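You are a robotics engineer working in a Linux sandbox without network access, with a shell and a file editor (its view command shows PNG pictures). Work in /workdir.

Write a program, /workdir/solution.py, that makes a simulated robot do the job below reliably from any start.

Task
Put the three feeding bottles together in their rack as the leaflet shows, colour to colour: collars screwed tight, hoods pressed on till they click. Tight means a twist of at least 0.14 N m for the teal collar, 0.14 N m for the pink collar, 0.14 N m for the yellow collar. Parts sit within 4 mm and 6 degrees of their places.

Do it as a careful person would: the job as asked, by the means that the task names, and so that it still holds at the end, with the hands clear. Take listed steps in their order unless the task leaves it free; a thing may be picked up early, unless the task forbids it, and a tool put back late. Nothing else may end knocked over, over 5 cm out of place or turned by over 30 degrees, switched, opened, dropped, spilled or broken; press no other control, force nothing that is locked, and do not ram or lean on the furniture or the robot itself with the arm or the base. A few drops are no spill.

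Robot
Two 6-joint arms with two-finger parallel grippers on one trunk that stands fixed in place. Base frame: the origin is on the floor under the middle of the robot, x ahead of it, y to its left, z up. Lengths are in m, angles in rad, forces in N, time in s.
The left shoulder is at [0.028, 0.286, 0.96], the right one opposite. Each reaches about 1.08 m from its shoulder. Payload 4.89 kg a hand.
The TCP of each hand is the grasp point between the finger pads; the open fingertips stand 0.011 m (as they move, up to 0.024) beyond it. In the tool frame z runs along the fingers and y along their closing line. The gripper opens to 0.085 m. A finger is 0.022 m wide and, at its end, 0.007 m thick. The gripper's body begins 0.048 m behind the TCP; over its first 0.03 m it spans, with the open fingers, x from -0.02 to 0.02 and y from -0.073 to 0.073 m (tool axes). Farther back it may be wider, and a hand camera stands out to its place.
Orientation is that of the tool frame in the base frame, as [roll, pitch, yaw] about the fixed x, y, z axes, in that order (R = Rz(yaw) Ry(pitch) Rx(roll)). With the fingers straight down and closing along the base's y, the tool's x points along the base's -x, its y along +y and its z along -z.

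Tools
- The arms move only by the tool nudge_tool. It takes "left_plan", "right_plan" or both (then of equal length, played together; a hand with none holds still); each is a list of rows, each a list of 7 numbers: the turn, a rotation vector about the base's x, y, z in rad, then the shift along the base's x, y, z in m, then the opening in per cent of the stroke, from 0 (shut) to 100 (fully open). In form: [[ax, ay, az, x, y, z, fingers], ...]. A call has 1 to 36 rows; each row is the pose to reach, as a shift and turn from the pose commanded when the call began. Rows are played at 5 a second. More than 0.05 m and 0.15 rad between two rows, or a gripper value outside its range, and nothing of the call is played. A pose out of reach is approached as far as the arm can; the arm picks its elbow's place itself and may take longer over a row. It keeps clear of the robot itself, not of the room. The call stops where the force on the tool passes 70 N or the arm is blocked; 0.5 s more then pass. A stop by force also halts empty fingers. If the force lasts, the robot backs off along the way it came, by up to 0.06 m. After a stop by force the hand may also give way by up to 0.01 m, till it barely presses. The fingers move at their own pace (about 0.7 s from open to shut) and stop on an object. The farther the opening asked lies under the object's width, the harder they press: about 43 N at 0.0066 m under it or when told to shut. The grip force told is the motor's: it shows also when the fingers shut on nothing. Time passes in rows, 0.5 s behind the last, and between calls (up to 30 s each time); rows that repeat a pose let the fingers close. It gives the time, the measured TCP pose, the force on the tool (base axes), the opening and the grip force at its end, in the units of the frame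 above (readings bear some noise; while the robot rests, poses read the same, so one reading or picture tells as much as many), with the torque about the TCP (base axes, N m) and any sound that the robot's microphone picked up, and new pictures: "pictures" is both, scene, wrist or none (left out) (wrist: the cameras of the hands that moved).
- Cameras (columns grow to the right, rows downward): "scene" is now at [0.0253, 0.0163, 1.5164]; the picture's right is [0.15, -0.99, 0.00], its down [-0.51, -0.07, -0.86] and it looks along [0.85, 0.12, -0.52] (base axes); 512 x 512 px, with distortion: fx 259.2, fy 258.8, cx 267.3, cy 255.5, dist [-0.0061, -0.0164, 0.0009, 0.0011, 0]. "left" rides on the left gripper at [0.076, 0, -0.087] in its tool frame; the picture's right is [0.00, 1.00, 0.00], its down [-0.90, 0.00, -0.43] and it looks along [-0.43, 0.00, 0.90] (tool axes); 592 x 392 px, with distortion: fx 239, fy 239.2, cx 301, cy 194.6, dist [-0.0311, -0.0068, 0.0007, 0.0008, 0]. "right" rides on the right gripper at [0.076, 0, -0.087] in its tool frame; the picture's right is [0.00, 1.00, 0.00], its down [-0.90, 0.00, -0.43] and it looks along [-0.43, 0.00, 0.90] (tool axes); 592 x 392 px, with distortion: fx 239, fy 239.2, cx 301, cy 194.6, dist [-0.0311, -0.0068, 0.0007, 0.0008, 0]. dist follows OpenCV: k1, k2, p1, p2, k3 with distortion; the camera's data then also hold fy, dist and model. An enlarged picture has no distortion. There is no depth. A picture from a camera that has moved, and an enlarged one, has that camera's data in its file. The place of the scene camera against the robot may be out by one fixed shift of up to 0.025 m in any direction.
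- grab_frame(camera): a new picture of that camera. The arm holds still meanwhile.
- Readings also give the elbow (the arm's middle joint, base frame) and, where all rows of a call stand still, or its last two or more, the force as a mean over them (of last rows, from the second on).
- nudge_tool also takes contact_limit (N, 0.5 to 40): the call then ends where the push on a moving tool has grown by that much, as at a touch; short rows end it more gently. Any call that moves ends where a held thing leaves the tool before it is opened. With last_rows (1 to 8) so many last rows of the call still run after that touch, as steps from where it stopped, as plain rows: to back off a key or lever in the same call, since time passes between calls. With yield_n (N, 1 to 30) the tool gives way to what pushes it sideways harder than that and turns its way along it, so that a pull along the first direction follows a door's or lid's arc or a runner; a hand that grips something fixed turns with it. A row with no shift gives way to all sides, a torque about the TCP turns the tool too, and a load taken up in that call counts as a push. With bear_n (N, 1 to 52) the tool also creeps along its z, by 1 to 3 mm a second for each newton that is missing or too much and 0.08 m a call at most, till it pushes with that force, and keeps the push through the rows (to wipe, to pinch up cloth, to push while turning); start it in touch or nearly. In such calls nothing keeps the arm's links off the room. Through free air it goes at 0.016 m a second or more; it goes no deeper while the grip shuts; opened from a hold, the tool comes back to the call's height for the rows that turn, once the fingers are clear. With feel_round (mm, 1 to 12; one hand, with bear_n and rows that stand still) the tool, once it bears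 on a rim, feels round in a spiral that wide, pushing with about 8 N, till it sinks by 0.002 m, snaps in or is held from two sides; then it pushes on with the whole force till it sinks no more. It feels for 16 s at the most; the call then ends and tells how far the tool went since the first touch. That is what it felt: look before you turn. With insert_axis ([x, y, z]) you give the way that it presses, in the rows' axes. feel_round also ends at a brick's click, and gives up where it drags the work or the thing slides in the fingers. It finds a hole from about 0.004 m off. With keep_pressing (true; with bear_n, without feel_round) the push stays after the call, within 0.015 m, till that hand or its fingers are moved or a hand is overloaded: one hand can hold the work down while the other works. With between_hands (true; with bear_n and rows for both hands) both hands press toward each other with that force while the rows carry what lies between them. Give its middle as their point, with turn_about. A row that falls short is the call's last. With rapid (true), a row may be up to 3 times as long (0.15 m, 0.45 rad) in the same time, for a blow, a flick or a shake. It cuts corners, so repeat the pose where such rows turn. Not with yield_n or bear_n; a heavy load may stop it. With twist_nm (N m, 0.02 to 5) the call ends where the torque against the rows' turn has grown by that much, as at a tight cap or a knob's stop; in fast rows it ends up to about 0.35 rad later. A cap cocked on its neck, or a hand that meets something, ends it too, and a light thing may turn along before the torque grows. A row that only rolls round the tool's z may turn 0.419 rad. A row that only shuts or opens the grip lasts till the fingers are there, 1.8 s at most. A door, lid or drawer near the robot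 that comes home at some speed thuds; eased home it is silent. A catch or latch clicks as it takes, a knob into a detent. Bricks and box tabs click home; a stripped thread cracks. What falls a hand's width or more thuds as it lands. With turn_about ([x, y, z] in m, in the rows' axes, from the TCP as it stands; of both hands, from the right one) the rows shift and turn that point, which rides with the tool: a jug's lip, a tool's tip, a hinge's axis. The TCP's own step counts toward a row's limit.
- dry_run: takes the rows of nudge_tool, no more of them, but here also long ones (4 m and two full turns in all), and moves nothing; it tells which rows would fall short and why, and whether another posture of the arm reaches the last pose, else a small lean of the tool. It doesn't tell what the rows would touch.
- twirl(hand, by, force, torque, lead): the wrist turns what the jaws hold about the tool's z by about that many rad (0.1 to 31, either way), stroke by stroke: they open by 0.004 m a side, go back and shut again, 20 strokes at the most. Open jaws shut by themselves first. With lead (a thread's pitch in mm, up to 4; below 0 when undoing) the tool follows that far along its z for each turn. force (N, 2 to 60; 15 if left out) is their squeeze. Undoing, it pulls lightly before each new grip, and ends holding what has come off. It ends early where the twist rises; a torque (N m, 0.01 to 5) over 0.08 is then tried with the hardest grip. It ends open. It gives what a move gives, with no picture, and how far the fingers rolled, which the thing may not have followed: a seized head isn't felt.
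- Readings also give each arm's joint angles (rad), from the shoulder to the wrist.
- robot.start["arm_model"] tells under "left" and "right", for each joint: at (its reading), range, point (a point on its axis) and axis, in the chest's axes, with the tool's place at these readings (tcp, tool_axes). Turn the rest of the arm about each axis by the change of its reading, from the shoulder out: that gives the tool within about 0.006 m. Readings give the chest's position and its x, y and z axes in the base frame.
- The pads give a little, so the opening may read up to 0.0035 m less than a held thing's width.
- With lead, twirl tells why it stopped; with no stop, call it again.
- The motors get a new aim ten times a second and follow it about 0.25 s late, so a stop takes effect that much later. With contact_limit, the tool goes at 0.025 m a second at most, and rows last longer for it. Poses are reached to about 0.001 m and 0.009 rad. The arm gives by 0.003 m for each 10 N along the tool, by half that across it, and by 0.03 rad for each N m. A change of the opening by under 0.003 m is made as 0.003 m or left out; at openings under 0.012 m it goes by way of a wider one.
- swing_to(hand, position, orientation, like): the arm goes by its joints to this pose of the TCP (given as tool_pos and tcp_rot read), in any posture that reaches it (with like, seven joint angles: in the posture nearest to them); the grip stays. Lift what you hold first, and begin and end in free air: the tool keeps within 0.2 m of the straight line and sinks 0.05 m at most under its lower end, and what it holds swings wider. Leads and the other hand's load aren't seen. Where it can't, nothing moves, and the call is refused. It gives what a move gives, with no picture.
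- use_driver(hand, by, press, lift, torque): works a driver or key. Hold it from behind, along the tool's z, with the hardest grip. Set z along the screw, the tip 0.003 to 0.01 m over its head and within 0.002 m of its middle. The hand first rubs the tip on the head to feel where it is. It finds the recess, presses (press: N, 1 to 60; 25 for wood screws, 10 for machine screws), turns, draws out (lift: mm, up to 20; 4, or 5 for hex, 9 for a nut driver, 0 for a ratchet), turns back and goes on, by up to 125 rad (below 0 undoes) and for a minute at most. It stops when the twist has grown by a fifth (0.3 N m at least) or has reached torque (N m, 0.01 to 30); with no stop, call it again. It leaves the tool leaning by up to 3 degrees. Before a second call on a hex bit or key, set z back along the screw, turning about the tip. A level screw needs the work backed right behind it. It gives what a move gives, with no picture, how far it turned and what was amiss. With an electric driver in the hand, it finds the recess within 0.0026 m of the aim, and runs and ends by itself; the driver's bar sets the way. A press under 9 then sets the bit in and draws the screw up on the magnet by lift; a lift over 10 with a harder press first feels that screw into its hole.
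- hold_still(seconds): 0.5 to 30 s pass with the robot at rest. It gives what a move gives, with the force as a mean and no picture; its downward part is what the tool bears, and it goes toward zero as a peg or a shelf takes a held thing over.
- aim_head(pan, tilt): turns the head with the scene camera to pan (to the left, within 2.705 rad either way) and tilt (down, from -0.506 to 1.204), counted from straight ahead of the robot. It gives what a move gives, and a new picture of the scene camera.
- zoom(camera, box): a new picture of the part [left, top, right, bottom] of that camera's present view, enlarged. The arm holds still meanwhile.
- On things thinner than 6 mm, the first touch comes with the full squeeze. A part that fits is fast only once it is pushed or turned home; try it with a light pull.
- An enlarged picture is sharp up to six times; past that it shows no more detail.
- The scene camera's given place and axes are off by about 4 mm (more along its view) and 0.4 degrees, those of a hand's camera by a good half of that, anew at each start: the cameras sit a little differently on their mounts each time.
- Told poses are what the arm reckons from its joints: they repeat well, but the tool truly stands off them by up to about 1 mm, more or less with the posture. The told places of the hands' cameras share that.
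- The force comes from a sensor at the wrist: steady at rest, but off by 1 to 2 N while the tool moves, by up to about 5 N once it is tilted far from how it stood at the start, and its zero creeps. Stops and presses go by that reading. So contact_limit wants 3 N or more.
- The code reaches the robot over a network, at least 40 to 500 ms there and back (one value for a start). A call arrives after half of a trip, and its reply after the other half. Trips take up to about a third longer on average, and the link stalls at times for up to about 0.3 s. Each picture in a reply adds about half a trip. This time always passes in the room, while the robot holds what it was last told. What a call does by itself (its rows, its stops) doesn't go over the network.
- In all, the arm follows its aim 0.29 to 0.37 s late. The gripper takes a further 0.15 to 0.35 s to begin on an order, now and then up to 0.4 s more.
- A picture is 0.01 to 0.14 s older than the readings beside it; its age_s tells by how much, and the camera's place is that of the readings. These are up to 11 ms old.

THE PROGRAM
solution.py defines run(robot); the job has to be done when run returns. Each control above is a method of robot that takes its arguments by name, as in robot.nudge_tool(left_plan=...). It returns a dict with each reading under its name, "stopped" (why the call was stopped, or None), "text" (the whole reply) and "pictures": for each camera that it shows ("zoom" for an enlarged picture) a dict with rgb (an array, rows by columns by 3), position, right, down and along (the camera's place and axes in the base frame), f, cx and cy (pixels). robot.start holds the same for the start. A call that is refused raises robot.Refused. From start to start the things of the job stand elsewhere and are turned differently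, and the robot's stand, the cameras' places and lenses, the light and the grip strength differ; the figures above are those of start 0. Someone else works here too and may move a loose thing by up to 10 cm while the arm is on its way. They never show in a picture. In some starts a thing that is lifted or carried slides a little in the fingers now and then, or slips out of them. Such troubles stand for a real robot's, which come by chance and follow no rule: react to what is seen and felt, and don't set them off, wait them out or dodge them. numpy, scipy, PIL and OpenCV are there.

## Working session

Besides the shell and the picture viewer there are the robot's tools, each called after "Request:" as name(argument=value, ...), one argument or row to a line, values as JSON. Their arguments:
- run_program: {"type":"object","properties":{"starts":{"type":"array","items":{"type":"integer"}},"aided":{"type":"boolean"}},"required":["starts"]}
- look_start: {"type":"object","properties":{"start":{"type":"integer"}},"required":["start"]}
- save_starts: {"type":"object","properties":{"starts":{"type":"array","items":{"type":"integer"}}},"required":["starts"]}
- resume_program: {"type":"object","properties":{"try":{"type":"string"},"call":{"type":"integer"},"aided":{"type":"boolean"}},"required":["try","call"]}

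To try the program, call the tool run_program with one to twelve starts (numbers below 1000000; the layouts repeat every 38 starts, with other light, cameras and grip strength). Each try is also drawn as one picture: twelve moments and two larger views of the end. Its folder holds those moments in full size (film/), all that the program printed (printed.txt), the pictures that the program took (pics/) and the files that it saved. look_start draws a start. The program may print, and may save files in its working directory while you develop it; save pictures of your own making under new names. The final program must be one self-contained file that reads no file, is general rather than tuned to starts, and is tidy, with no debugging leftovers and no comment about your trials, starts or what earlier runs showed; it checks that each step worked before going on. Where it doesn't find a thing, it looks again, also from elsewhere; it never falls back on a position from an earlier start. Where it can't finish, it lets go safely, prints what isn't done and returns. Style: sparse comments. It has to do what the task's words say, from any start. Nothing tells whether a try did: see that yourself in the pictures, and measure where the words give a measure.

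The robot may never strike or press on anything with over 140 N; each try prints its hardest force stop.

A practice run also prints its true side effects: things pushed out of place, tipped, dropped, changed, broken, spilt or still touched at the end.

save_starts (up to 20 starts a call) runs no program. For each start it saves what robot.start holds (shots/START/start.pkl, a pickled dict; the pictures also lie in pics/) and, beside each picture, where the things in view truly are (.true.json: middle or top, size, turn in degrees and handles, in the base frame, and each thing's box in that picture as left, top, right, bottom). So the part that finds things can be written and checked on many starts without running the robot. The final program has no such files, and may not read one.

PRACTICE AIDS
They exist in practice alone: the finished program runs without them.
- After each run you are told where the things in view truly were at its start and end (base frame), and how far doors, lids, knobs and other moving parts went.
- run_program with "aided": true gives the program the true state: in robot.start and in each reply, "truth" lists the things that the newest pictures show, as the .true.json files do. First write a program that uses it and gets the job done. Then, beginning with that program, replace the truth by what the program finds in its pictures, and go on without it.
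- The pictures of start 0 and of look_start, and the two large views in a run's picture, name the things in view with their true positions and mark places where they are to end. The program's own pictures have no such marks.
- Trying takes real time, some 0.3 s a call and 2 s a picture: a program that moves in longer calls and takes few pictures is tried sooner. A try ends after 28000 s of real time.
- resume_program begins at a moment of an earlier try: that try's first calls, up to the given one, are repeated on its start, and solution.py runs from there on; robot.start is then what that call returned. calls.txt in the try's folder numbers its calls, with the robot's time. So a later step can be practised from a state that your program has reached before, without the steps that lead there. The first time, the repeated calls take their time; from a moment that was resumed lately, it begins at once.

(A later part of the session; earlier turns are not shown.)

```bash
cd /workdir && wc -l src/*.py && cat src/a_head.py src/b_shapes.py src/c_view.py
```

```text
   51 src/a_head.py
  181 src/b_shapes.py
  213 src/c_view.py
   84 src/d_find.py
  198 src/e_arm.py
  211 src/f_scene.py
  353 src/g_job.py
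 1291 total
"""Assemble three feeding bottles in their rack.

The left hand does the assembly, the right one hands over what lies out of its reach.
Parts are found with the hand cameras, by fitting their outlines to the picture's edges.
"""
import itertools
import math
from dataclasses import dataclass, field
from devlog import note, keep, checkpoint  #DBG

import cv2
import numpy as np
from scipy import ndimage, optimize
from scipy.spatial.transform import Rotation

UP = np.array([0.0, 0.0, 1.0])
TABLE = 0.740


class Trouble(Exception):
    """A step did not work out."""


def vec(*values):
    return np.array(values, float)


def unit(v):
    return v / np.maximum(np.linalg.norm(v, axis=-1, keepdims=True), 1e-12)


def turned(rotvec):
    return Rotation.from_rotvec(rotvec).as_matrix()


def rotvec_of(matrix):
    return Rotation.from_matrix(matrix).as_rotvec()


def heading(angle):
    return vec(math.cos(angle), math.sin(angle), 0)


def apart(a, b):
    return float(np.linalg.norm(np.asarray(a)[:2] - np.asarray(b)[:2]))


def lean(axes):
    return math.acos(np.clip(axes[2, 2], -1, 1))


# ---------------------------------------------------------------- shapes

def ring(radius, z, step=0.002, centre=(0, 0)):
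    """Points and tangents of a level circle."""
    a = np.linspace(0, 2 * np.pi, max(10, int(2 * np.pi * radius / step)), endpoint=False)
    points = np.c_[centre[0] + radius * np.cos(a), centre[1] + radius * np.sin(a), 0 * a + z]
    return points, np.c_[-np.sin(a), np.cos(a), 0 * a]


class Shape:
    """A turned part. Profile, creases and skin are (radius, height) pairs in mm; one can see in by its mouth."""

    def __init__(self, profile, creases, skin, mouth=0.0):
        self.profile = np.array(profile) / 1000
        self.creases = np.array(creases) / 1000
        self.skin = np.array(skin) / 1000
        self.mouth = mouth / 1000
        self.radius, self.height = self.profile.max(0)
        self.levels = np.arange(0.0001, self.height, 0.0005)
        self.radii = self.radius_at(self.levels)

    def radius_at(self, z):
        return np.interp(z, self.profile[:, 1], self.profile[:, 0])

    def sight(self, points, eye):
        """Which points are in plain view, and which lie on the silhouette."""
        rise = self.levels - points[:, 2:]
        along = rise / (eye[2] - points[:, 2:])
        ray = points[:, None, :2] + along[..., None] * (eye[:2] - points[:, None, :2])
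        free = np.linalg.norm(ray, axis=-1) > self.radii - 0.00015
        through = np.linalg.norm(ray[:, -1], axis=-1) < self.mouth
        return (free | (rise < 0.0003)).all(1) | through, free.all(1)

    def contour(self, eye, step=0.002):
        """Points and tangents of the edges that an eye sees, all in the part's frame."""
        rim = [ring(r, z, step) for r, z in self.profile if not (self.creases == (r, z)).all(1).any()]
        reach, bearing = math.hypot(eye[0], eye[1]), math.atan2(eye[1], eye[0])
        spacing = step * np.linalg.norm(eye) / max(reach, 1e-3)
        for (r0, z0), (r1, z1) in zip(self.profile, self.profile[1:]):
            if z1 - z0 < 0.002:
                continue
            cosine = (r0 + (r1 - r0) / (z1 - z0) * (eye[2] - z0)) / max(reach, 1e-6)
            count = int((z1 - z0) / spacing)
            if abs(cosine) < 1 and count:
                share = (np.arange(count) + 0.5) / count
                r, z = r0 + share * (r1 - r0), z0 + share * (z1 - z0)
                for a in (bearing + math.acos(cosine), bearing - math.acos(cosine)):
                    rim.append((np.c_[r * math.cos(a), r * math.sin(a), z],
                                np.tile(heading(a + np.pi / 2), (count, 1))))
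        rim = [np.vstack(x) for x in zip(*rim)]
        creases = [np.vstack(x) for x in zip(*(ring(r, z, step) for r, z in self.creases))]
        outer = self.sight(rim[0], eye)[1]
        seen = self.sight(creases[0], eye)[0]
        return tuple(np.vstack([a[outer], b[seen]]) for a, b in zip(rim, creases))

    def surface(self, eye, rings):
        """The points of some (radius, height) rings, and which are in view."""
        points = np.vstack([ring(r, z, 0.005)[0] for r, z in rings])
        return points, self.sight(points, eye)[0]


SHAPES = {
    "bottle": Shape([(27, 0), (27, 57), (27.4, 57), (27.4, 70), (27, 70), (27, 74), (22, 80), (21.8, 95)],
                    [(27.4, 57), (27.4, 70), (21.8, 95), (19.6, 95)], [(27.4, 61), (27.4, 66)], 19),
    "vent": Shape([(15, 0), (19, 20.5), (21.6, 20.5), (21.6, 22.5), (10.6, 22.5), (10.6, 31.5)],
                  [(21.6, 22.5), (10.6, 31.5)], [(19, 22.5), (6, 31.5)]),
    "teat": Shape([(21.7, 0), (21.7, 1.8), (16.2, 1.8), (16.1, 12.4), (14.9, 17.2), (11.5, 21.5), (6, 25.5),
                   (5.4, 37.3)], [(21.7, 1.8), (5.4, 37.3)], [(19, 1.8), (12, 21.5), (2, 37.3)]),
    "collar": Shape([(27.3, 0), (27.3, 15.3), (26.5, 16.5), (24.8, 16.5), (24.4, 21.5)],
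                    [(17.1, 21.5), (24.4, 21.5)], [(20.5, 21.5)]),
    "hood": Shape([(27.2, 0), (26.5, 27.2), (22.9, 41.8)], [(27.2, 0), (22.9, 41.8)], [(12, 42)], np.inf),
}


class Slab:
    """A flat thing with round corners."""

    def __init__(self, half, corner, height):
        self.half, self.corner, self.height = vec(*half), corner, height

    def contour(self, eye, step=0.002):
        points, tangents = ring(self.corner, self.height, 2 * step)
        inner = self.half - self.corner
        points[:, :2] += np.where(points[:, :2] < 0, -inner, inner)
        pieces = [(points, tangents)]
        for axis, side in itertools.product((0, 1), (-1, 1)):
            line = np.tile(vec(0, 0, self.height), (int(inner[axis] / step), 1))
            line[:, axis] = np.linspace(-inner[axis], inner[axis], len(line))
            line[:, 1 - axis] = side * self.half[1 - axis]
            pieces.append((line, np.tile(np.eye(3)[axis], (len(line), 1))))
        return tuple(np.vstack(x) for x in zip(*pieces))

    def gap(self, points):
        """Level distance from the slab's side, for points in its frame; below 0 inside."""
        over = np.abs(points[..., :2]) - (self.half - self.corner)
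        return np.linalg.norm(np.maximum(over, 0), axis=-1) + np.minimum(over.max(-1), 0) - self.corner


class Rack(Slab):
    """Its x runs from the teal hole to the yellow one."""
    holes = {"teal": vec(-0.085, 0, 0), "pink": vec(0, 0, 0), "yellow": vec(0.085, 0, 0)}

    def dots(self, colour):
        return self.holes[colour] + [(0, y, self.height) for y in (-0.0365, 0.0365)]

    def contour(self, eye, step=0.002):
        pieces = [super().contour(eye, step)]
        for colour, hole in self.holes.items():
            pieces.append(ring(0.0281, self.height - 0.0015, 2 * step, hole))
            pieces += [ring(0.0045, self.height, step, dot) for dot in self.dots(colour)]
        return tuple(np.vstack(x) for x in zip(*pieces))


RACK = Rack((0.128, 0.043), 0.015, 0.028)
TRAY = Slab((0.1207, 0.1333), 0.012, 0.011)
TRAY_FLOOR = 0.004

# Log red and log blue against green, under white light.
TINTS = {"teal": vec(-0.8, -0.02), "pink": vec(0.45, 0.18), "yellow": vec(0.14, -0.9),
         "blue": vec(-0.35, 0.29), "amber": vec(0.19, -0.39), "wood": vec(0.15, -0.27)}
BESIDE_BAND = [(0.027, 0.04), (0.025, 0.078)]
COLOURS = ("teal", "pink", "yellow")
PAINTS = {"bottle": COLOURS, "vent": ("blue",), "teat": ("amber",), "collar": COLOURS, "hood": ()}


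def tinted(tints, colour):
    """Which of these tints show a colour, pure or thinned."""
    strength = np.linalg.norm(TINTS[colour])
    along = tints @ TINTS[colour] / strength
    aside = np.abs(tints @ vec(-TINTS[colour][1], TINTS[colour][0])) / strength
    return (along > 0.5 * strength) & (aside < 0.06 + 0.2 * along)




@dataclass(eq=False)
class Part:
    kind: str
    colour: str
    foot: np.ndarray
    axes: np.ndarray = field(default_factory=lambda: np.eye(3))
    fast: bool = False

    @property
    def shape(self):
        return SHAPES[self.kind]

    @property
    def middle(self):
        return self.foot + self.axes[:, 2] * self.shape.height / 2

    def hull(self):
        return self.foot + np.vstack([ring(r, z, 0.008)[0] for r, z in self.shape.profile]) @ self.axes.T

    def moved(self, at, axes):
        return Part(self.kind, self.colour, at + axes @ self.foot, axes @ self.axes)

    def gap(self, points):
        """Level distance of points that come down past the part."""
        rise = points[:, 2] - self.foot[2] - 0.004
        widest_above = np.maximum.accumulate(self.shape.radii[::-1])[::-1]
        radius = np.interp(rise, self.shape.levels, widest_above)
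        return np.where(rise < self.shape.height, np.linalg.norm(points[:, :2] - self.foot[:2], axis=1) - radius, 1)


@dataclass
class Handling:
    width: float     # where the part is gripped
    shut: float      # the opening asked for
    tips: tuple      # heights of the fingertips over its foot, the best first
    seat: float      # height of its foot over the table, as it is laid in place
    entry: float     # the way down to there that is made by feel
    short: float     # so far above its seat it may be let go


HANDLING = {"bottle": Handling(0.054, 0.049, (0.053,), 0.006, 0.03, 0.014),
            "vent": Handling(0.021, 0.016, (0.0245,), 0.0805, 0.026, 0.006),
            "teat": Handling(0.0324, 0.0285, (0.004,), 0.1035, 0.018, 0.011),
            "collar": Handling(0.055, 0.049, (0.002, 0.0055, 0.009), 0.095, 0.05, 0.003),
            "hood": Handling(0.054, 0.050, (0.012,), 0.107, 0.042, 0.005)}
SOFT = ("teat", "hood")
# ---------------------------------------------------------------- pictures

class View:
    """A picture with its camera. Mount corrects the camera's told pose, cast its colours."""

    def __init__(self, picture, told, mount, cast):
        self.told, self.cast = told, cast
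        self.rgb = np.asarray(picture["rgb"])
        self.size = vec(self.rgb.shape[1], self.rgb.shape[0])
        self.focal = vec(picture["f"], picture.get("fy", picture["f"]))
        self.centre = vec(picture["cx"], picture["cy"])
        self.dist = np.array(picture.get("dist", np.zeros(5)), float)
        self.remount(mount)
        self.hidden = np.zeros(self.rgb.shape[:2], np.uint8)
        self.log = np.log(self.rgb.astype(np.float32) + 25)
        smooth = cv2.GaussianBlur(self.log, (0, 0), 1.0)
        self.slope = [cv2.Sobel(smooth, cv2.CV_32F, *d, ksize=1) / 2 for d in ((1, 0), (0, 1))]
        self.noise = max(0.002, float(np.percentile(np.linalg.norm(self.slope[0], axis=2), 35)))
        self.maps = None

    def remount(self, mount):
        at, axes = self.told
        self.at, self.axes = at + mount[:3] @ axes, turned(mount[3:]) @ axes

    def project(self, points):
        v = (points - self.at) @ self.axes.T
        x, y = (np.clip(v[..., i] / np.maximum(v[..., 2], 1e-3), -2, 2) for i in (0, 1))
        k1, k2, p1, p2, _ = self.dist
        r2 = x * x + y * y
        gain = 1 + k1 * r2 + k2 * np.minimum(r2, 3) ** 2
        return np.stack([x * gain + 2 * p1 * x * y + p2 * (r2 + 2 * x * x),
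                         y * gain + p1 * (r2 + 2 * y * y) + 2 * p2 * x * y], -1) * self.focal + self.centre

    def scale(self, point):
        """Pixels to the metre at a point."""
        return self.focal[0] / max((point - self.at) @ self.axes[2], 1e-3)

    def normals(self, points, tangents):
        d = unit(self.project(points + 1e-4 * tangents) - self.project(points))
        return np.stack([d[..., 1], -d[..., 0]], -1)

    def shows(self, pixels):
        inside = ((pixels > 1) & (pixels < self.size - 2)).all(-1)
        u, v = np.moveaxis(np.clip(np.rint(pixels), 0, self.size - 1).astype(int), -1, 0)
        return inside & (self.hidden[v, u] == 0)

    def hide(self, points, margin=0.001):
        """Mark the hull of these points as something in the way."""
        hull = cv2.convexHull(np.rint(self.project(points)).astype(np.int32))
        cv2.fillConvexPoly(self.hidden, hull, 1)
        cv2.polylines(self.hidden, [hull], True, 1, int(np.clip(2 * margin * self.scale(points.mean(0)), 1, 60)))
        self.maps = None

    @staticmethod
    def sample(image, pixels):
        grid = np.asarray(pixels, np.float32).reshape(-1, pixels.shape[-2], 2)
        values = cv2.remap(image, grid, None, cv2.INTER_LINEAR, borderMode=cv2.BORDER_REPLICATE)
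        return values.reshape(pixels.shape[:-1] + image.shape[2:])

    def edgeness(self, across, along):
        return across ** 2 / (across ** 2 + 3 * along ** 2 + (3 * self.noise) ** 2)

    def edge_maps(self):
        """How much each pixel looks like an edge, for eight directions."""
        if self.maps is None:
            slopes = [np.linalg.norm(self.slope[0] * math.cos(a) + self.slope[1] * math.sin(a), axis=2)
                      for a in np.arange(8) * np.pi / 8]
            self.maps = np.array([self.edgeness(slopes[i], slopes[i - 4]) for i in range(8)])
            self.maps[:, self.hidden > 0] = 0.3
            self.maps[:, [0, -1]] = self.maps[:, :, [0, -1]] = 0.3
        return self.maps

    def support(self, pixels, normals):
        """Mean edgeness of each of many placings of one outline."""
        turn = np.rint(np.arctan2(normals[..., 1], normals[..., 0]) * 8 / np.pi).astype(int) % 8
        u, v = np.moveaxis(np.clip(np.rint(pixels), 0, self.size - 1).astype(int), -1, 0)
        return self.edge_maps()[turn, v, u].mean(-1)

    def edges_near(self, pixels, normals, span):
        """The best edge across each outline point: its offset in pixels and its edgeness."""
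        offsets = np.arange(-span, span + 0.25, 0.5)
        line = pixels[:, None] + offsets[:, None] * normals[:, None]
        gx, gy = (self.sample(s, line) for s in self.slope)
        nx, ny = normals[:, None, :1], normals[:, None, 1:]
        across, along = np.linalg.norm(gx * nx + gy * ny, axis=-1), np.linalg.norm(gx * ny - gy * nx, axis=-1)
        quality = self.edgeness(across, along)
        peak = (across >= np.roll(across, 1, 1)) & (across >= np.roll(across, -1, 1))
        peak[:, [0, -1]] = False
        merit = peak * quality * across ** 0.25 * np.exp(-(offsets / span) ** 2)
        best, rows = np.clip(merit.argmax(1), 1, len(offsets) - 2), np.arange(len(pixels))
        a, b, c = (across[rows, best + k] for k in (-1, 0, 1))
        shift = np.clip((a - c) / np.minimum(a - 2 * b + c, -1e-9) / 4, -0.25, 0.25)
        return offsets[best] + shift, (quality * peak)[rows, best] * self.shows(pixels)

    def tints(self, points):
        log = self.sample(self.log, self.project(points))
        return np.stack([log[..., 0] - log[..., 1], log[..., 2] - log[..., 1]], -1) - self.cast

    def paint(self, kind, feet, axes=np.eye(3)):
        """For each colour that a part may have, how well it shows if the part is at these feet."""
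        def shares(rings):
            points, seen = SHAPES[kind].surface(eye, rings)
            points = feet[..., None, :] + points @ axes.T
            tints, shown = self.tints(points), seen & self.shows(self.project(points))
            return np.array([(tinted(tints, c) & shown).sum(-1) for c in PAINTS[kind]]) / np.maximum(shown.sum(-1), 1)

        if not PAINTS[kind]:
            return {}
        eye = (self.at - feet.reshape(-1, 3).mean(0)) @ axes
        return dict(zip(PAINTS[kind], shares(SHAPES[kind].skin) - (shares(BESIDE_BAND) if kind == "bottle" else 0)))


@dataclass(eq=False)
class Fit:
    foot: np.ndarray
    axes: np.ndarray
    score: float
    shown: float
    points: np.ndarray
    pixels: np.ndarray
    normals: np.ndarray
    weights: np.ndarray


def fit_outline(view, shape, foot, axes, slack, span=0.0015, frame=np.eye(3)):
    """Pull an outline onto the edges. Slack: how far each shift and turn in the frame may go (0 holds it)."""
    slack, change = np.asarray(slack, float), np.zeros(6)
    scale, pivot = view.scale(foot), shape.height / 2

    def pose(d):
        new = turned(frame @ d[3:]) @ axes
        return foot + frame @ d[:3] + pivot * (axes[:, 2] - new[:, 2]), new

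    def placed(points, d):
        at, new = pose(d)
        return at + points @ new.T

    for width in (span, span, span * 0.7, span * 0.5, span * 0.4):
        at, new = pose(change)
        points, tangents = shape.contour(np.linalg.solve(new, view.at - at), 0.0015)
        pixels = view.project(placed(points, change))
        normals = view.normals(placed(points, change), tangents @ new.T)
        reach = max(2.0, round(width * scale))
        offset, quality = view.edges_near(pixels, normals, reach)
        motion = np.stack([((view.project(placed(points, change + d)) - pixels) * normals).sum(1)
                           for d in np.diag(slack) * 0.01], 1) / 0.01
        sigma, step = max(0.6, reach / 4), np.zeros(6)
        for _ in range(5):
            weights = quality / (1 + ((offset - motion @ step) / sigma) ** 2) ** 2
            weighted = motion.T * weights / (8 * sigma ** 2)
            step = np.linalg.solve(weighted @ motion + np.eye(6), weighted @ offset - change / np.maximum(slack, 1e-9))
        change = change + step * slack
    shown = view.shows(pixels)
    close = np.abs(offset - motion @ step) < max(1.0, 0.0005 * scale)
    score = (quality * close).sum() / max(shown.sum(), 20)
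    return Fit(*pose(change), float(score), float(shown.mean()), points, pixels + offset[:, None] * normals,
               normals, weights)


def best_shifts(view, shape, foot, axes, shifts, step=0.003):
    """Edge support of an outline at each of many small shifts."""
    points, tangents = shape.contour(np.linalg.solve(axes, view.at - foot), step)
    points = foot + points @ axes.T
    return view.support(view.project(points + shifts[:, None]), view.normals(points, tangents @ axes.T))


def grid(reach, step):
    line = np.arange(-reach, reach + step / 2, step)
    return np.array([(x, y, 0) for x in line for y in line])


def fit_standing(view, shape, foot, reach, depth=0.0):
    """Fit an upright part that stands within reach of foot, and within depth of its level."""
    ray = (view.at - foot) / (view.at - foot)[2]
    shifts = grid(reach, max(0.0006, 1.2 / view.scale(foot)))
    shifts = np.vstack([shifts + z * ray for z in np.arange(-depth, depth + 0.001, 0.002)])
    foot = foot + shifts[best_shifts(view, shape, foot, np.eye(3), shifts).argmax()]
    return fit_outline(view, shape, foot, np.eye(3), (0.003, 0.003, 0.001 + depth / 4, 0, 0, 0))


def fit_held(view, part, hand, pivot, squash):
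    """Fit a part that may have slid down, or swung about the closing line, between the fingers."""
    squash = hand @ np.diag([1, squash, 1]) @ hand.T
    steps = np.array(list(itertools.product(np.arange(-3, 4), np.arange(-2, 26, 0.7)))) / 1000
    shifts, odds = steps @ [hand[:, 0], -UP], np.abs(steps) @ (25, 2)
    options = []
    for pitch in np.radians(np.arange(-30, 31, 3)):
        turn = turned(pitch * hand[:, 1])
        foot, axes = pivot + turn @ (part.foot - pivot), squash @ turn @ part.axes
        doubt = odds + 0.6 * abs(pitch)
        merits = best_shifts(view, part.shape, foot, axes, shifts) - doubt
        options.append((merits.max(), doubt[merits.argmax()], foot + shifts[merits.argmax()], axes))
    fits = [(fit_outline(view, part.shape, foot, axes, (0.0005, 0.0007, 0.0005, 0, 0.008, 0), frame=hand), doubt)
            for _, doubt, foot, axes in sorted(options, key=lambda option: -option[0])[:3]]
    fit = max(fits, key=lambda pair: pair[0].score - pair[1])[0]
    fit.axes = np.linalg.solve(squash, fit.axes)
    return fit


def solve_mount(sightings, mount, level):
    """The camera correction that makes several fits of one part agree, and how far they still miss."""
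    def misses(x):
        out = [x[:6] / vec(0.003, 0.003, 0.003, 0.004, 0.004, 0.004), [(x[8] - level) / 0.0005]]
        for view, fit in sightings:
            view.remount(x[:6])
            miss = ((view.project(x[6:] + fit.points) - fit.pixels) * fit.normals).sum(1) / view.scale(fit.foot)
            out.append(miss * np.sqrt(fit.weights / fit.weights.sum()) / 0.0001)
        return np.concatenate(out)

    start = np.r_[mount, np.mean([fit.foot for _, fit in sightings], 0)]
    best = optimize.least_squares(misses, start, x_scale=0.001)
    return best.x[:6], 0.0001 * math.sqrt((best.fun[7:] ** 2).sum() / len(sightings))
```

```bash
cd /workdir && cat src/d_find.py src/e_arm.py
```

```text
# ---------------------------------------------------------------- searching the table

CELL = 0.003
FIELD = np.stack(np.broadcast_arrays(np.arange(0.42, 1.1, CELL)[:, None], np.arange(-0.6, 0.9, CELL), TABLE), -1)


def peaks(merit, width, least):
    cells = np.argwhere((merit == ndimage.maximum_filter(merit, width)) & (merit > least))
    return sorted(map(tuple, cells), key=lambda cell: -merit[cell])


def colour_cast(view):
    """The camera's cast, taking the warmer half of what it sees on the table for wood."""
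    shown = view.shows(view.project(FIELD))
    tints = view.tints(FIELD)[shown] + view.cast
    return np.median(tints[tints[:, 1] < np.percentile(tints[:, 1], 45)], 0) - TINTS["wood"]


def likely_feet(view, kind, least):
    """Where in a wide picture upright parts of one kind may stand, the likeliest first."""
    shape, merit = SHAPES[kind], np.zeros(FIELD.shape[:2])
    for i, j in itertools.product(*(range(0, n, 16) for n in merit.shape)):
        tile = FIELD[i:i + 16, j:j + 16] + 0.003 * UP
        shown = view.shows(view.project(tile + shape.height / 2 * UP))
        if not shown.any():
            continue
        middle = tile.mean((0, 1))
        points, tangents = shape.contour(view.at - middle, 0.005)
        support = view.support(view.project(tile[..., None, :] + points), view.normals(middle + points, tangents))
        if PAINTS[kind]:
            support *= np.clip(0.4 + np.max(list(view.paint(kind, tile).values()), 0), 0.4, 1)
        merit[i:i + 16, j:j + 16] = support * shown
    return [(FIELD[p], merit[p]) for p in peaks(merit, 15, least)]


def bare_wood(view, height=0.0):
    """Which cells of the field show wood, and which show at all."""
    cells = FIELD + height * UP
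    shown = view.shows(view.project(cells))
    return shown & (np.linalg.norm(view.tints(cells) - TINTS["wood"], axis=-1) < 0.11), shown


def likely_slabs(mask, slab, count):
    """Where a map of the field holds a patch of the slab's size: feet, headings and merits, the best first."""
    line = np.arange(-68, 69) * CELL
    around = np.stack(np.broadcast_arrays(line[:, None], line, 0), -1)
    angles, merits = np.arange(0, np.pi, np.pi / 90), []
    for angle in angles:
        gap = slab.gap(around @ turned(angle * UP))
        inner, outer = (gap < 0) & (gap > -0.012), (gap > 0) & (gap < 0.012)
        kernel = inner / inner.sum() - outer / outer.sum()
        merits.append(cv2.filter2D(mask.astype(np.float32), -1, kernel.astype(np.float32)))
    merit, best = np.max(merits, 0), np.argmax(merits, 0)
    return [(FIELD[p], angles[best[p]], merit[p]) for p in peaks(merit, 51, 0.3)[:count]]


def likely_racks(view):
    wood, _ = bare_wood(view)
    top = FIELD + RACK.height * UP
    light = view.sample(view.log, view.project(top))[..., 1]
    white = (np.linalg.norm(view.tints(top), axis=-1) < 0.1) & (light > np.median(light[wood]) - 0.05)
    return likely_slabs(np.where(view.shows(view.project(top)), white, 0.3), RACK, 2)


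def fit_slab(view, slab, foot, angle, reach):
    shifts = grid(reach, 0.0015)
    turns = angle + np.arange(-reach, reach + 1e-6, 0.0015) / 0.15
    merits = np.array([best_shifts(view, slab, foot, turned(a * UP), shifts) for a in turns])
    i, j = np.unravel_index(merits.argmax(), merits.shape)
    return fit_outline(view, slab, foot + shifts[j], turned(turns[i] * UP), (0.003, 0.003, 0.0005, 0, 0, 0.03), 0.002)


def fit_rack(view, foot, angle, reach, dots):
    """The rack's fit near a guess, turned as its dots tell; None unless so many of them show."""
    fit = fit_slab(view, RACK, foot, angle, reach)
    ways = [fit.axes, turned(np.pi * UP) @ fit.axes]
    votes = [0, 0]
    for (way, axes), colour in itertools.product(enumerate(ways), COLOURS):
        spots = fit.foot + RACK.dots(colour) @ axes.T
        votes[way] += (tinted(view.tints(spots), colour) & view.shows(view.project(spots))).sum()
    fit.axes = ways[int(np.argmax(votes))]
    return fit if max(votes) >= dots and fit.score > 0.4 else None


# ---------------------------------------------------------------- the arms

STROKE = 0.085
# Along a finger: distance from its tip, thickness, half width.
FINGER = [(0, 0.007, 0.011), (0.005, 0.008, 0.011), (0.01, 0.009, 0.011), (0.02, 0.011, 0.011), (0.03, 0.013, 0.011),
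          (0.04, 0.022, 0.015), (0.05, 0.031, 0.02), (0.06, 0.031, 0.02)]


def tool_axes(bearing, tilt=0.0):
    """Fingers down and leaning toward the bearing; the camera rides on the other side."""
    return turned(bearing * UP) @ turned(vec(0, -tilt, 0)) @ np.diag([-1.0, 1, -1])


def fingertip(opening):
    """How far the fingertips stand beyond the TCP."""
    return math.sqrt(0.0575 ** 2 - (opening / 2 - 0.0056) ** 2) - 0.033


def finger_points(opening, side, sections=FINGER):
    return np.array([(x * half, side * (opening / 2 + y * thick), fingertip(opening) - back)
                     for back, thick, half in sections for x in (-1, -0.5, 0, 0.5, 1) for y in (0, 1)])


def hand_points(opening):
    """Points on the outside of the hand and its camera, in the tool frame."""
    palm = list(itertools.product((-0.02, 0, 0.02), np.linspace(-0.065, 0.065, 7), (-0.048, -0.078)))
    camera = list(itertools.product((0.05, 0.075, 0.1), (-0.025, 0, 0.025), (-0.072, -0.11)))
    wrist = [ring(0.045, z, 0.02)[0] for z in (-0.085, -0.12, -0.16)]
    return np.vstack([finger_points(opening, -1), finger_points(opening, 1), palm, camera, *wrist])


class Arm:
    def __init__(self, robot, readings, side):
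        self.robot, self.readings, self.side = robot, readings, side
        self.model = {key: np.array(value) for key, value in robot.start["arm_model"][side].items()}
        self.chest = np.array(readings["chest position"])
        self.root = self.chest + self.model["point"][0]
        self.lens = picture = robot.start["pictures"][side]
        at, axes = self.pose
        self.eye = (picture["position"] - at) @ axes
        self.eye_axes = np.array([picture[key] for key in ("right", "down", "along")]) @ axes
        self.mount, self.cast, self.calibrated = np.zeros(6), np.zeros(2), False
        self.opening = min(self.width, STROKE)
        self.load = None

    def call(self, control, **arguments):
        try:
            reply = getattr(self.robot, control)(**arguments)
        except self.robot.Refused as refusal:
            raise Trouble(f"{control} was refused: {refusal}") from None
        self.readings.update(reply)
        return reply

    def read(self, name):
        return np.array(self.readings[f"{self.side}_{name}"])

    @property
    def pose(self):
        return self.read("tool_pos"), Rotation.from_euler("xyz", self.read("tcp_rot")).as_matrix()

    @property
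    def width(self):
        return float(self.read("grip_width"))

    def outward(self, point):
        return math.atan2(point[1] - self.root[1], point[0] - self.root[0])

    def chain(self, joints):
        """The tool's pose at these joint angles, and each joint's point and axis."""
        turn, shift, points, axes = np.eye(3), self.chest, [], []
        for point, axis, angle in zip(self.model["point"], self.model["axis"], joints - self.model["at"]):
            points.append(turn @ point + shift)
            axes.append(turn @ axis)
            turn = turn @ cv2.Rodrigues(axis * angle)[0]
            shift = points[-1] - turn @ point
        return turn @ self.model["tcp"] + shift, turn @ self.model["tool_axes"].T, np.array(points), np.array(axes)

    def reaches(self, at, axes, margin=0.008):
        goal, joints = at + margin * heading(self.outward(at)), self.model["at"].copy()
        for _ in range(30):
            tcp, now, points, spins = self.chain(joints)
            error = np.r_[goal - tcp, 0.3 * cv2.Rodrigues(axes @ now.T)[0].ravel()]
            if np.linalg.norm(error) < 0.0005:
                return True
            jacobian = np.vstack([np.cross(spins, tcp - points).T, 0.3 * spins.T])
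            step = np.linalg.solve(jacobian.T @ jacobian + 1e-4 * np.eye(len(joints)), jacobian.T @ error)
            joints = np.clip(joints + step * min(1, 0.4 / np.abs(step).max()), *self.model["range"].T)
        return False

    def move(self, *poses, step=0.04, turn=0.12, rest=1, **options):
        """Go in straight lines through these poses, or just points; gives the last reply."""
        start = at, axes = self.pose
        rows = []
        for pose in poses:
            to, to_axes = pose if isinstance(pose, tuple) else (pose, axes)
            spin = rotvec_of(to_axes @ axes.T)
            count = max(1, math.ceil(np.linalg.norm(to - at) / step), math.ceil(np.linalg.norm(spin) / turn))
            rows += [(at + (to - at) * s, turned(spin * s) @ axes) for s in np.arange(1, count + 1) / count]
            at, axes = to, to_axes
        rows += [(at, axes)] * rest
        for first in range(0, len(rows), 36):
            batch = rows[first:first + 36]
            plan = [np.r_[rotvec_of(r @ start[1].T), p - start[0], 100 * self.opening / STROKE].tolist()
                    for p, r in batch]
            reply = self.call("nudge_tool", **{f"{self.side}_plan": plan}, **options)
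            if reply["stopped"]:
                note("stop", reply["stopped"][:150] if "as much as was asked" not in reply["stopped"] else "touch", self)  #DBG
                break
            start = batch[-1]
        return reply

    def loosened(self, stopped):
        """Whether a move was stopped for a load that is still there after all."""
        if self.load and stopped and "left the tool" in stopped:
            self.check_load()
            return True
        return False

    def glide(self, pose, **options):
        """A move through free air, made good if it ends off its goal."""
        goal = pose if isinstance(pose, tuple) else (pose, self.pose[1])
        for _ in range(4):
            stopped = self.move(goal, **options)["stopped"]
            if stopped and not self.loosened(stopped):
                raise Trouble(f"the {self.side} arm was stopped: {stopped}")
            miss = np.linalg.norm(self.pose[0] - goal[0])
            if miss < 0.0015:
                return
        if miss > 0.005:
            raise Trouble(f"the {self.side} arm fell short")

    def feel(self, point, force=4.0):
        """Go toward a point until something is touched; gives the way that is left."""
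        left = np.inf
        for _ in range(4):
            stopped = self.move(point, step=0.003, rest=0, contact_limit=force)["stopped"]
            if self.loosened(stopped):
                continue
            before, left = left, float(np.linalg.norm(self.pose[0] - point))
            # The sensor's noise can pass for a touch, so a touch counts once it repeats.
            if not stopped or left < 0.002 or before - left < 0.001:
                break
        return float(np.linalg.norm(self.pose[0] - point))

    def jaws(self, opening):
        self.opening = min(opening, STROKE)
        if self.move(rest=2)["stopped"]:
            self.move(rest=2)

    def camera(self):
        at, axes = self.pose
        return at + axes @ self.eye, self.eye_axes @ axes.T

    def view(self, picture):
        view = View(picture, self.camera(), self.mount, self.cast)
        at, axes = self.pose
        for side in (-1, 1):
            pad, knuckle = (finger_points(self.width, side, part) for part in (FINGER[:5], FINGER[4:]))
            view.hide(at + pad @ axes.T)
            view.hide(at + np.vstack([knuckle, [(0.02, side * y, -0.06) for y in (0.01, 0.075)]]) @ axes.T)
        view.hide(at + np.array(list(itertools.product((-0.02, 0.02), (-0.03, 0.03), (-0.052, -0.06)))) @ axes.T)
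        return view

    def picture(self):
        return self.view(self.call("grab_frame", camera=self.side)["pictures"][self.side])

    def zoom(self, points, margin=0.01):
        """An enlarged picture that takes in these points."""
        eye, axes = self.camera()
        rays = (np.asarray(points) - eye) @ axes.T
        pixels = rays[:, :2] / rays[:, 2:] * self.lens["f"] + (self.lens["cx"], self.lens["cy"])
        size = vec(*self.lens["rgb"].shape[1::-1])
        extent = np.ptp(pixels, axis=0) + 2 * margin * self.lens["f"] / rays[:, 2].mean()
        extent = size * np.clip((extent / size).max(), 1 / 6, 1)
        corner = np.clip((pixels.min(0) + pixels.max(0) - extent) / 2, 0, size - extent)
        box = [int(x) for x in np.r_[corner, corner + extent]]
        return self.view(self.call("zoom", camera=self.side, box=box)["pictures"]["zoom"])


    def check_load(self):
        """See how the load sits in the fingers; gives how far its foot is from where it was thought to be."""
        at, axes = self.pose
        part, gripped = self.load.moved(at, axes), self.read("finger_force") > 7
        handling = HANDLING[part.kind]
        if gripped or part.kind in SOFT:
            view = self.zoom(np.vstack([part.hull(), part.hull() - 0.02 * UP]), 0.006)
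            squash = min(1, self.width / handling.width) if part.kind in SOFT else 1
            fit = fit_held(view, part, axes, at + axes[:, 2] * (fingertip(self.width) - 0.006), squash)
            keep("held", self, view, part.kind, part.foot, fit, True, {})  #DBG
            note("   moved", np.round((fit.foot - part.foot) @ axes * 1e3, 1))  #DBG
            if fit.score > 0.42:
                self.load = Part(part.kind, part.colour, (fit.foot - at) @ axes, axes.T @ fit.axes)
                return float(np.linalg.norm(fit.foot - part.foot))
        if not gripped:
            self.load = None
            raise Trouble(f"the {part.kind} slipped out of the fingers")
        return 0.0
```

```bash
cd /workdir && cat src/f_scene.py
```

```text
# ---------------------------------------------------------------- what is known of the table

KINDS = ("bottle", "vent", "teat", "collar", "hood")
GOOD_FIT = {"bottle": 0.36, "vent": 0.6, "teat": 0.55, "collar": 0.55, "hood": 0.45}
STATIONS = [[("right", 0.82, -0.17), ("left", 0.82, 0.52), ("left", 0.82, 0.22)],
            [("right", 0.68, -0.3), ("right", 0.8, 0.0), ("left", 0.68, 0.65), ("left", 0.66, 0.15),
             ("left", 0.88, 0.38)]]


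class Scene:
    def __init__(self, robot):
        readings = dict(robot.start)
        self.left, self.right = (Arm(robot, readings, side) for side in ("left", "right"))
        self.loose, self.trays, self.rack = [], [], None
        self.stacks = {colour: [] for colour in COLOURS}
        self.room = np.zeros(FIELD.shape[:2])

    def standing(self):
        return self.loose + [part for stack in self.stacks.values() for part in stack]

    def hole(self, colour):
        return self.rack.foot + self.rack.axes @ RACK.holes[colour]

    def floor(self, point):
        on_tray = any(TRAY.gap((point - tray.foot) @ tray.axes) < 0 for tray in self.trays)
        return vec(point[0], point[1], TABLE + TRAY_FLOOR * on_tray)

    def clearance(self, points, skip=()):
        """The least gap that these points keep from anything on their way straight down."""
        gaps = [part.gap(points) for part in self.standing() if part not in skip]
        for slab, fit in [(TRAY, tray) for tray in self.trays] + [(RACK, self.rack)]:
            gap = slab.gap((points - fit.foot) @ fit.axes)
            gap = np.abs(gap + 0.0005) - 0.0025 if slab is TRAY else gap
            gaps.append(np.where(points[:, 2] < TABLE + slab.height + 0.0015, gap, 1))
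        return float(np.min(gaps))

    def headroom(self, arm, at, axes):
        """How far the hand must rise from a pose to pass over everything."""
        tallest = max([part.foot[2] + part.shape.height for part in self.standing()] + [TABLE + 0.102])
        points = np.vstack([hand_points(arm.opening)] + ([arm.load.hull()] if arm.load else []))
        return max(0.0, tallest + (0.028 if arm.load else 0.02) - (at + points @ axes.T)[:, 2].min())

    def rise(self, arm):
        at, axes = arm.pose
        way = self.headroom(arm, at, axes)
        if way > 0.002:
            arm.glide(at + way * UP, step=0.02, rest=0)

    def park(self, arm):
        place = vec(0.52, math.copysign(0.44, arm.root[1]), TABLE + 0.31)
        if np.linalg.norm(arm.pose[0] - place) > 0.02:
            self.rise(arm)
            arm.glide((place, tool_axes(0)), rest=0)

    def travel(self, arm, at, axes, opening=None):
        """Go over everything to a pose; the fingers take a new opening only up there."""
        self.park(self.right if arm is self.left else self.left)
        self.rise(arm)
        arm.opening = arm.opening if opening is None else opening
        way = self.headroom(arm, at, axes)
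        arm.glide((at + way * UP, axes), step=0.03)
        if way > 0:
            arm.glide((at, axes), step=0.02, rest=0)

    def look_pose(self, arm, point, swing=0.0, tilt=0.0, distance=0.23, slant=0.14):
        """A pose from which the camera sees a point beside the fingers and their load."""
        for tilt in np.arange(tilt, 0.9, 0.1):
            axes = tool_axes(arm.outward(point) + swing, tilt)
            ray = axes @ unit(vec(-slant, 0, 1))
            at = point - distance * ray - axes @ arm.eye
            at = at + ray * self.headroom(arm, at, axes) / ray[2]
            if arm.reaches(at, axes):
                return at, axes
        return None

    def look_at(self, arm, point, slant=0.14):
        pose = self.look_pose(arm, point, slant=slant)
        if pose is None:
            raise Trouble(f"the {arm.side} camera can't get near enough")
        self.travel(arm, *pose, None if arm.load else STROKE)

    def close_up(self, arm, points, margin=0.012, skip=()):
        """An enlarged picture of some points, with what stands before them masked."""
        view = arm.zoom(points, margin)
        depth = np.linalg.norm(points.mean(0) - view.at)
        for part in self.standing() + ([arm.load.moved(*arm.pose)] if arm.load else []):
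            if part not in skip and np.linalg.norm(part.middle - view.at) < depth + 0.005:
                view.hide(part.hull())
        return view

    def inspect(self, arm, kind, foot, reach=0.012, skip=(), near=False, depth=0.0):
        """The upright part that an enlarged picture shows near a place, with its fit; or None."""
        view = self.close_up(arm, Part(kind, None, foot).hull(), reach, skip)
        fit = fit_standing(view, SHAPES[kind], foot, reach, depth if arm.calibrated else 0.01)
        shares = view.paint(kind, fit.foot)
        colour = max(shares, key=shares.get, default=None)
        good = fit.score > GOOD_FIT[kind] * (0.8 if near else 1) and fit.shown > (0.35 if near else 0.5)
        if colour and not near:
            good = good and shares[colour] > (0.3 if kind == "bottle" else 0.5)
        keep("inspect", arm, view, kind, foot, fit, good, shares)  #DBG
        return (Part(kind, colour, fit.foot), view, fit) if good else None

    def calibrate(self, arm, wide):
        """Learn how the camera sits on the hand, by looking at one part from several sides."""
        options = [(kind, self.floor(foot)) for kind in ("vent", "collar", "teat")
                   for foot, _ in likely_feet(wide, kind, 0.7)]
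        for kind, foot in sorted(options, key=lambda option: apart(option[1], arm.root))[:3]:
            sightings = []
            for angles in ((0, 0), (1.3, 0), (-1.3, 0), (0, 0.45, 0.3)):
                pose = self.look_pose(arm, foot + 0.015 * UP, *angles)
                if pose:
                    self.travel(arm, *pose)
                    seen = self.inspect(arm, kind, foot)
                    if not seen:
                        break
                    foot = self.floor(seen[0].foot)
                    sightings.append(seen[1:])
            if len(sightings) < 3:
                continue
            mount, _ = solve_mount(sightings, arm.mount, foot[2])
            sightings = [(view, fit_standing(view, SHAPES[kind], foot, 0.008, 0.002)) for view, _ in sightings]
            mount, miss = solve_mount(sightings, mount, foot[2])
            note("mount", arm.side, kind, len(sightings), np.round(mount * 1e3, 1), round(miss * 1e3, 2))  #DBG
            if miss < 0.0005:
                arm.mount, arm.calibrated = mount, True
                return

    def missing(self, kind):
        return 3 - sum(part.kind == kind for part in self.standing())

    def taken(self, foot):
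        if self.rack and RACK.gap((foot - self.rack.foot) @ self.rack.axes) < 0.01:
            return True
        return any(apart(part.foot, foot) < 0.035 for part in self.standing())

    def set_rack(self, fit):
        """Take a new pose of the rack, and with it of what stands in it."""
        before = {colour: self.hole(colour) for colour in COLOURS if self.stacks[colour]}
        self.rack = fit
        for colour, hole in before.items():
            if apart(hole, self.hole(colour)) > 0.002:
                for part in self.stacks[colour]:
                    part.foot[:2] = self.hole(colour)[:2]

    def find_trays(self, wide):
        wood, shown = bare_wood(wide, TRAY.height)
        for foot, angle, merit in likely_slabs(np.where(shown, ~wood, 0.5), TRAY, 3):
            fit = fit_slab(wide, TRAY, foot, angle, 0.003)
            if merit > 0.5: note("tray", np.round(fit.foot * 1e3), round(angle, 2), round(merit, 2), round(fit.score, 2), round(fit.shown, 2))  #DBG
            if merit > 0.6 and fit.shown > 0.6:
                rivals = [tray for tray in self.trays if apart(tray.foot, foot) < 0.2]
                if all(apart(tray.foot, wide.at) > apart(fit.foot, wide.at) - 0.1 for tray in rivals):
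                    self.trays = [tray for tray in self.trays if tray not in rivals] + [fit]

    def find_rack(self, arm, wide):
        for foot, angle, _ in likely_racks(wide):
            axes = turned(angle * UP)
            view = arm.zoom(foot + RACK.contour(None)[0] @ axes.T)
            fit = fit_rack(view, foot, angle, 0.009, 3)
            keep("rack", arm, view, "rack", foot, fit, bool(fit), {})  #DBG
            if fit and fit.shown > 0.6:
                self.set_rack(fit)
                return True
        return False

    def find_parts(self, arm, wide):
        for kind in ("collar", "vent", "teat", "bottle", "hood"):
            if not self.missing(kind):
                continue
            misses = 0
            for foot, merit in likely_feet(wide, kind, 0.24 if kind == "bottle" else 0.4):
                if self.missing(kind) and misses < 5 and not self.taken(foot):
                    seen = self.inspect(arm, kind, self.floor(foot))
                    twin = seen and len(PAINTS[kind]) > 1 and any(
                        (part.kind, part.colour) == (kind, seen[0].colour) for part in self.standing())
                    if seen and not twin and not self.taken(seen[0].foot):
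                        seen[0].foot = self.floor(seen[0].foot)
                        self.loose.append(seen[0])
                    else:
                        misses += 1

    def survey(self):
        """Find the rack, the trays and all loose parts anew."""
        self.loose, rack_seen = [], False
        votes = np.zeros(FIELD.shape[:2])
        for stations in STATIONS:
            for side, x, y in stations:
                arm = getattr(self, side)
                pose = vec(x, y, TABLE + 0.31), tool_axes(0, 0.15 * (x > 0.85))
                self.travel(arm, *pose, None if arm.load else STROKE)
                wide = arm.picture()
                if not arm.calibrated:
                    arm.cast = wide.cast = colour_cast(wide)
                    self.find_trays(wide)
                    self.calibrate(arm, wide)
                    self.travel(arm, *pose)
                    wide = arm.picture()
                self.find_trays(wide)
                if arm is self.left and (not rack_seen or apart(self.rack.foot, wide.at) < 0.2):
                    rack_seen = self.find_rack(arm, wide) or rack_seen
                self.find_parts(arm, wide)
                wood, shown = bare_wood(wide)
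                votes += 2 * wood - shown * 1.0
            if rack_seen and not any(self.missing(kind) for kind in KINDS):
                break
        self.room = ndimage.distance_transform_edt(ndimage.median_filter(votes, 3) > 0) * CELL
        note("survey", {k: self.missing(k) for k in KINDS if self.missing(k)}, len(self.trays), rack_seen)  #DBG
        if not rack_seen:
            raise Trouble("the rack is not in sight")
```

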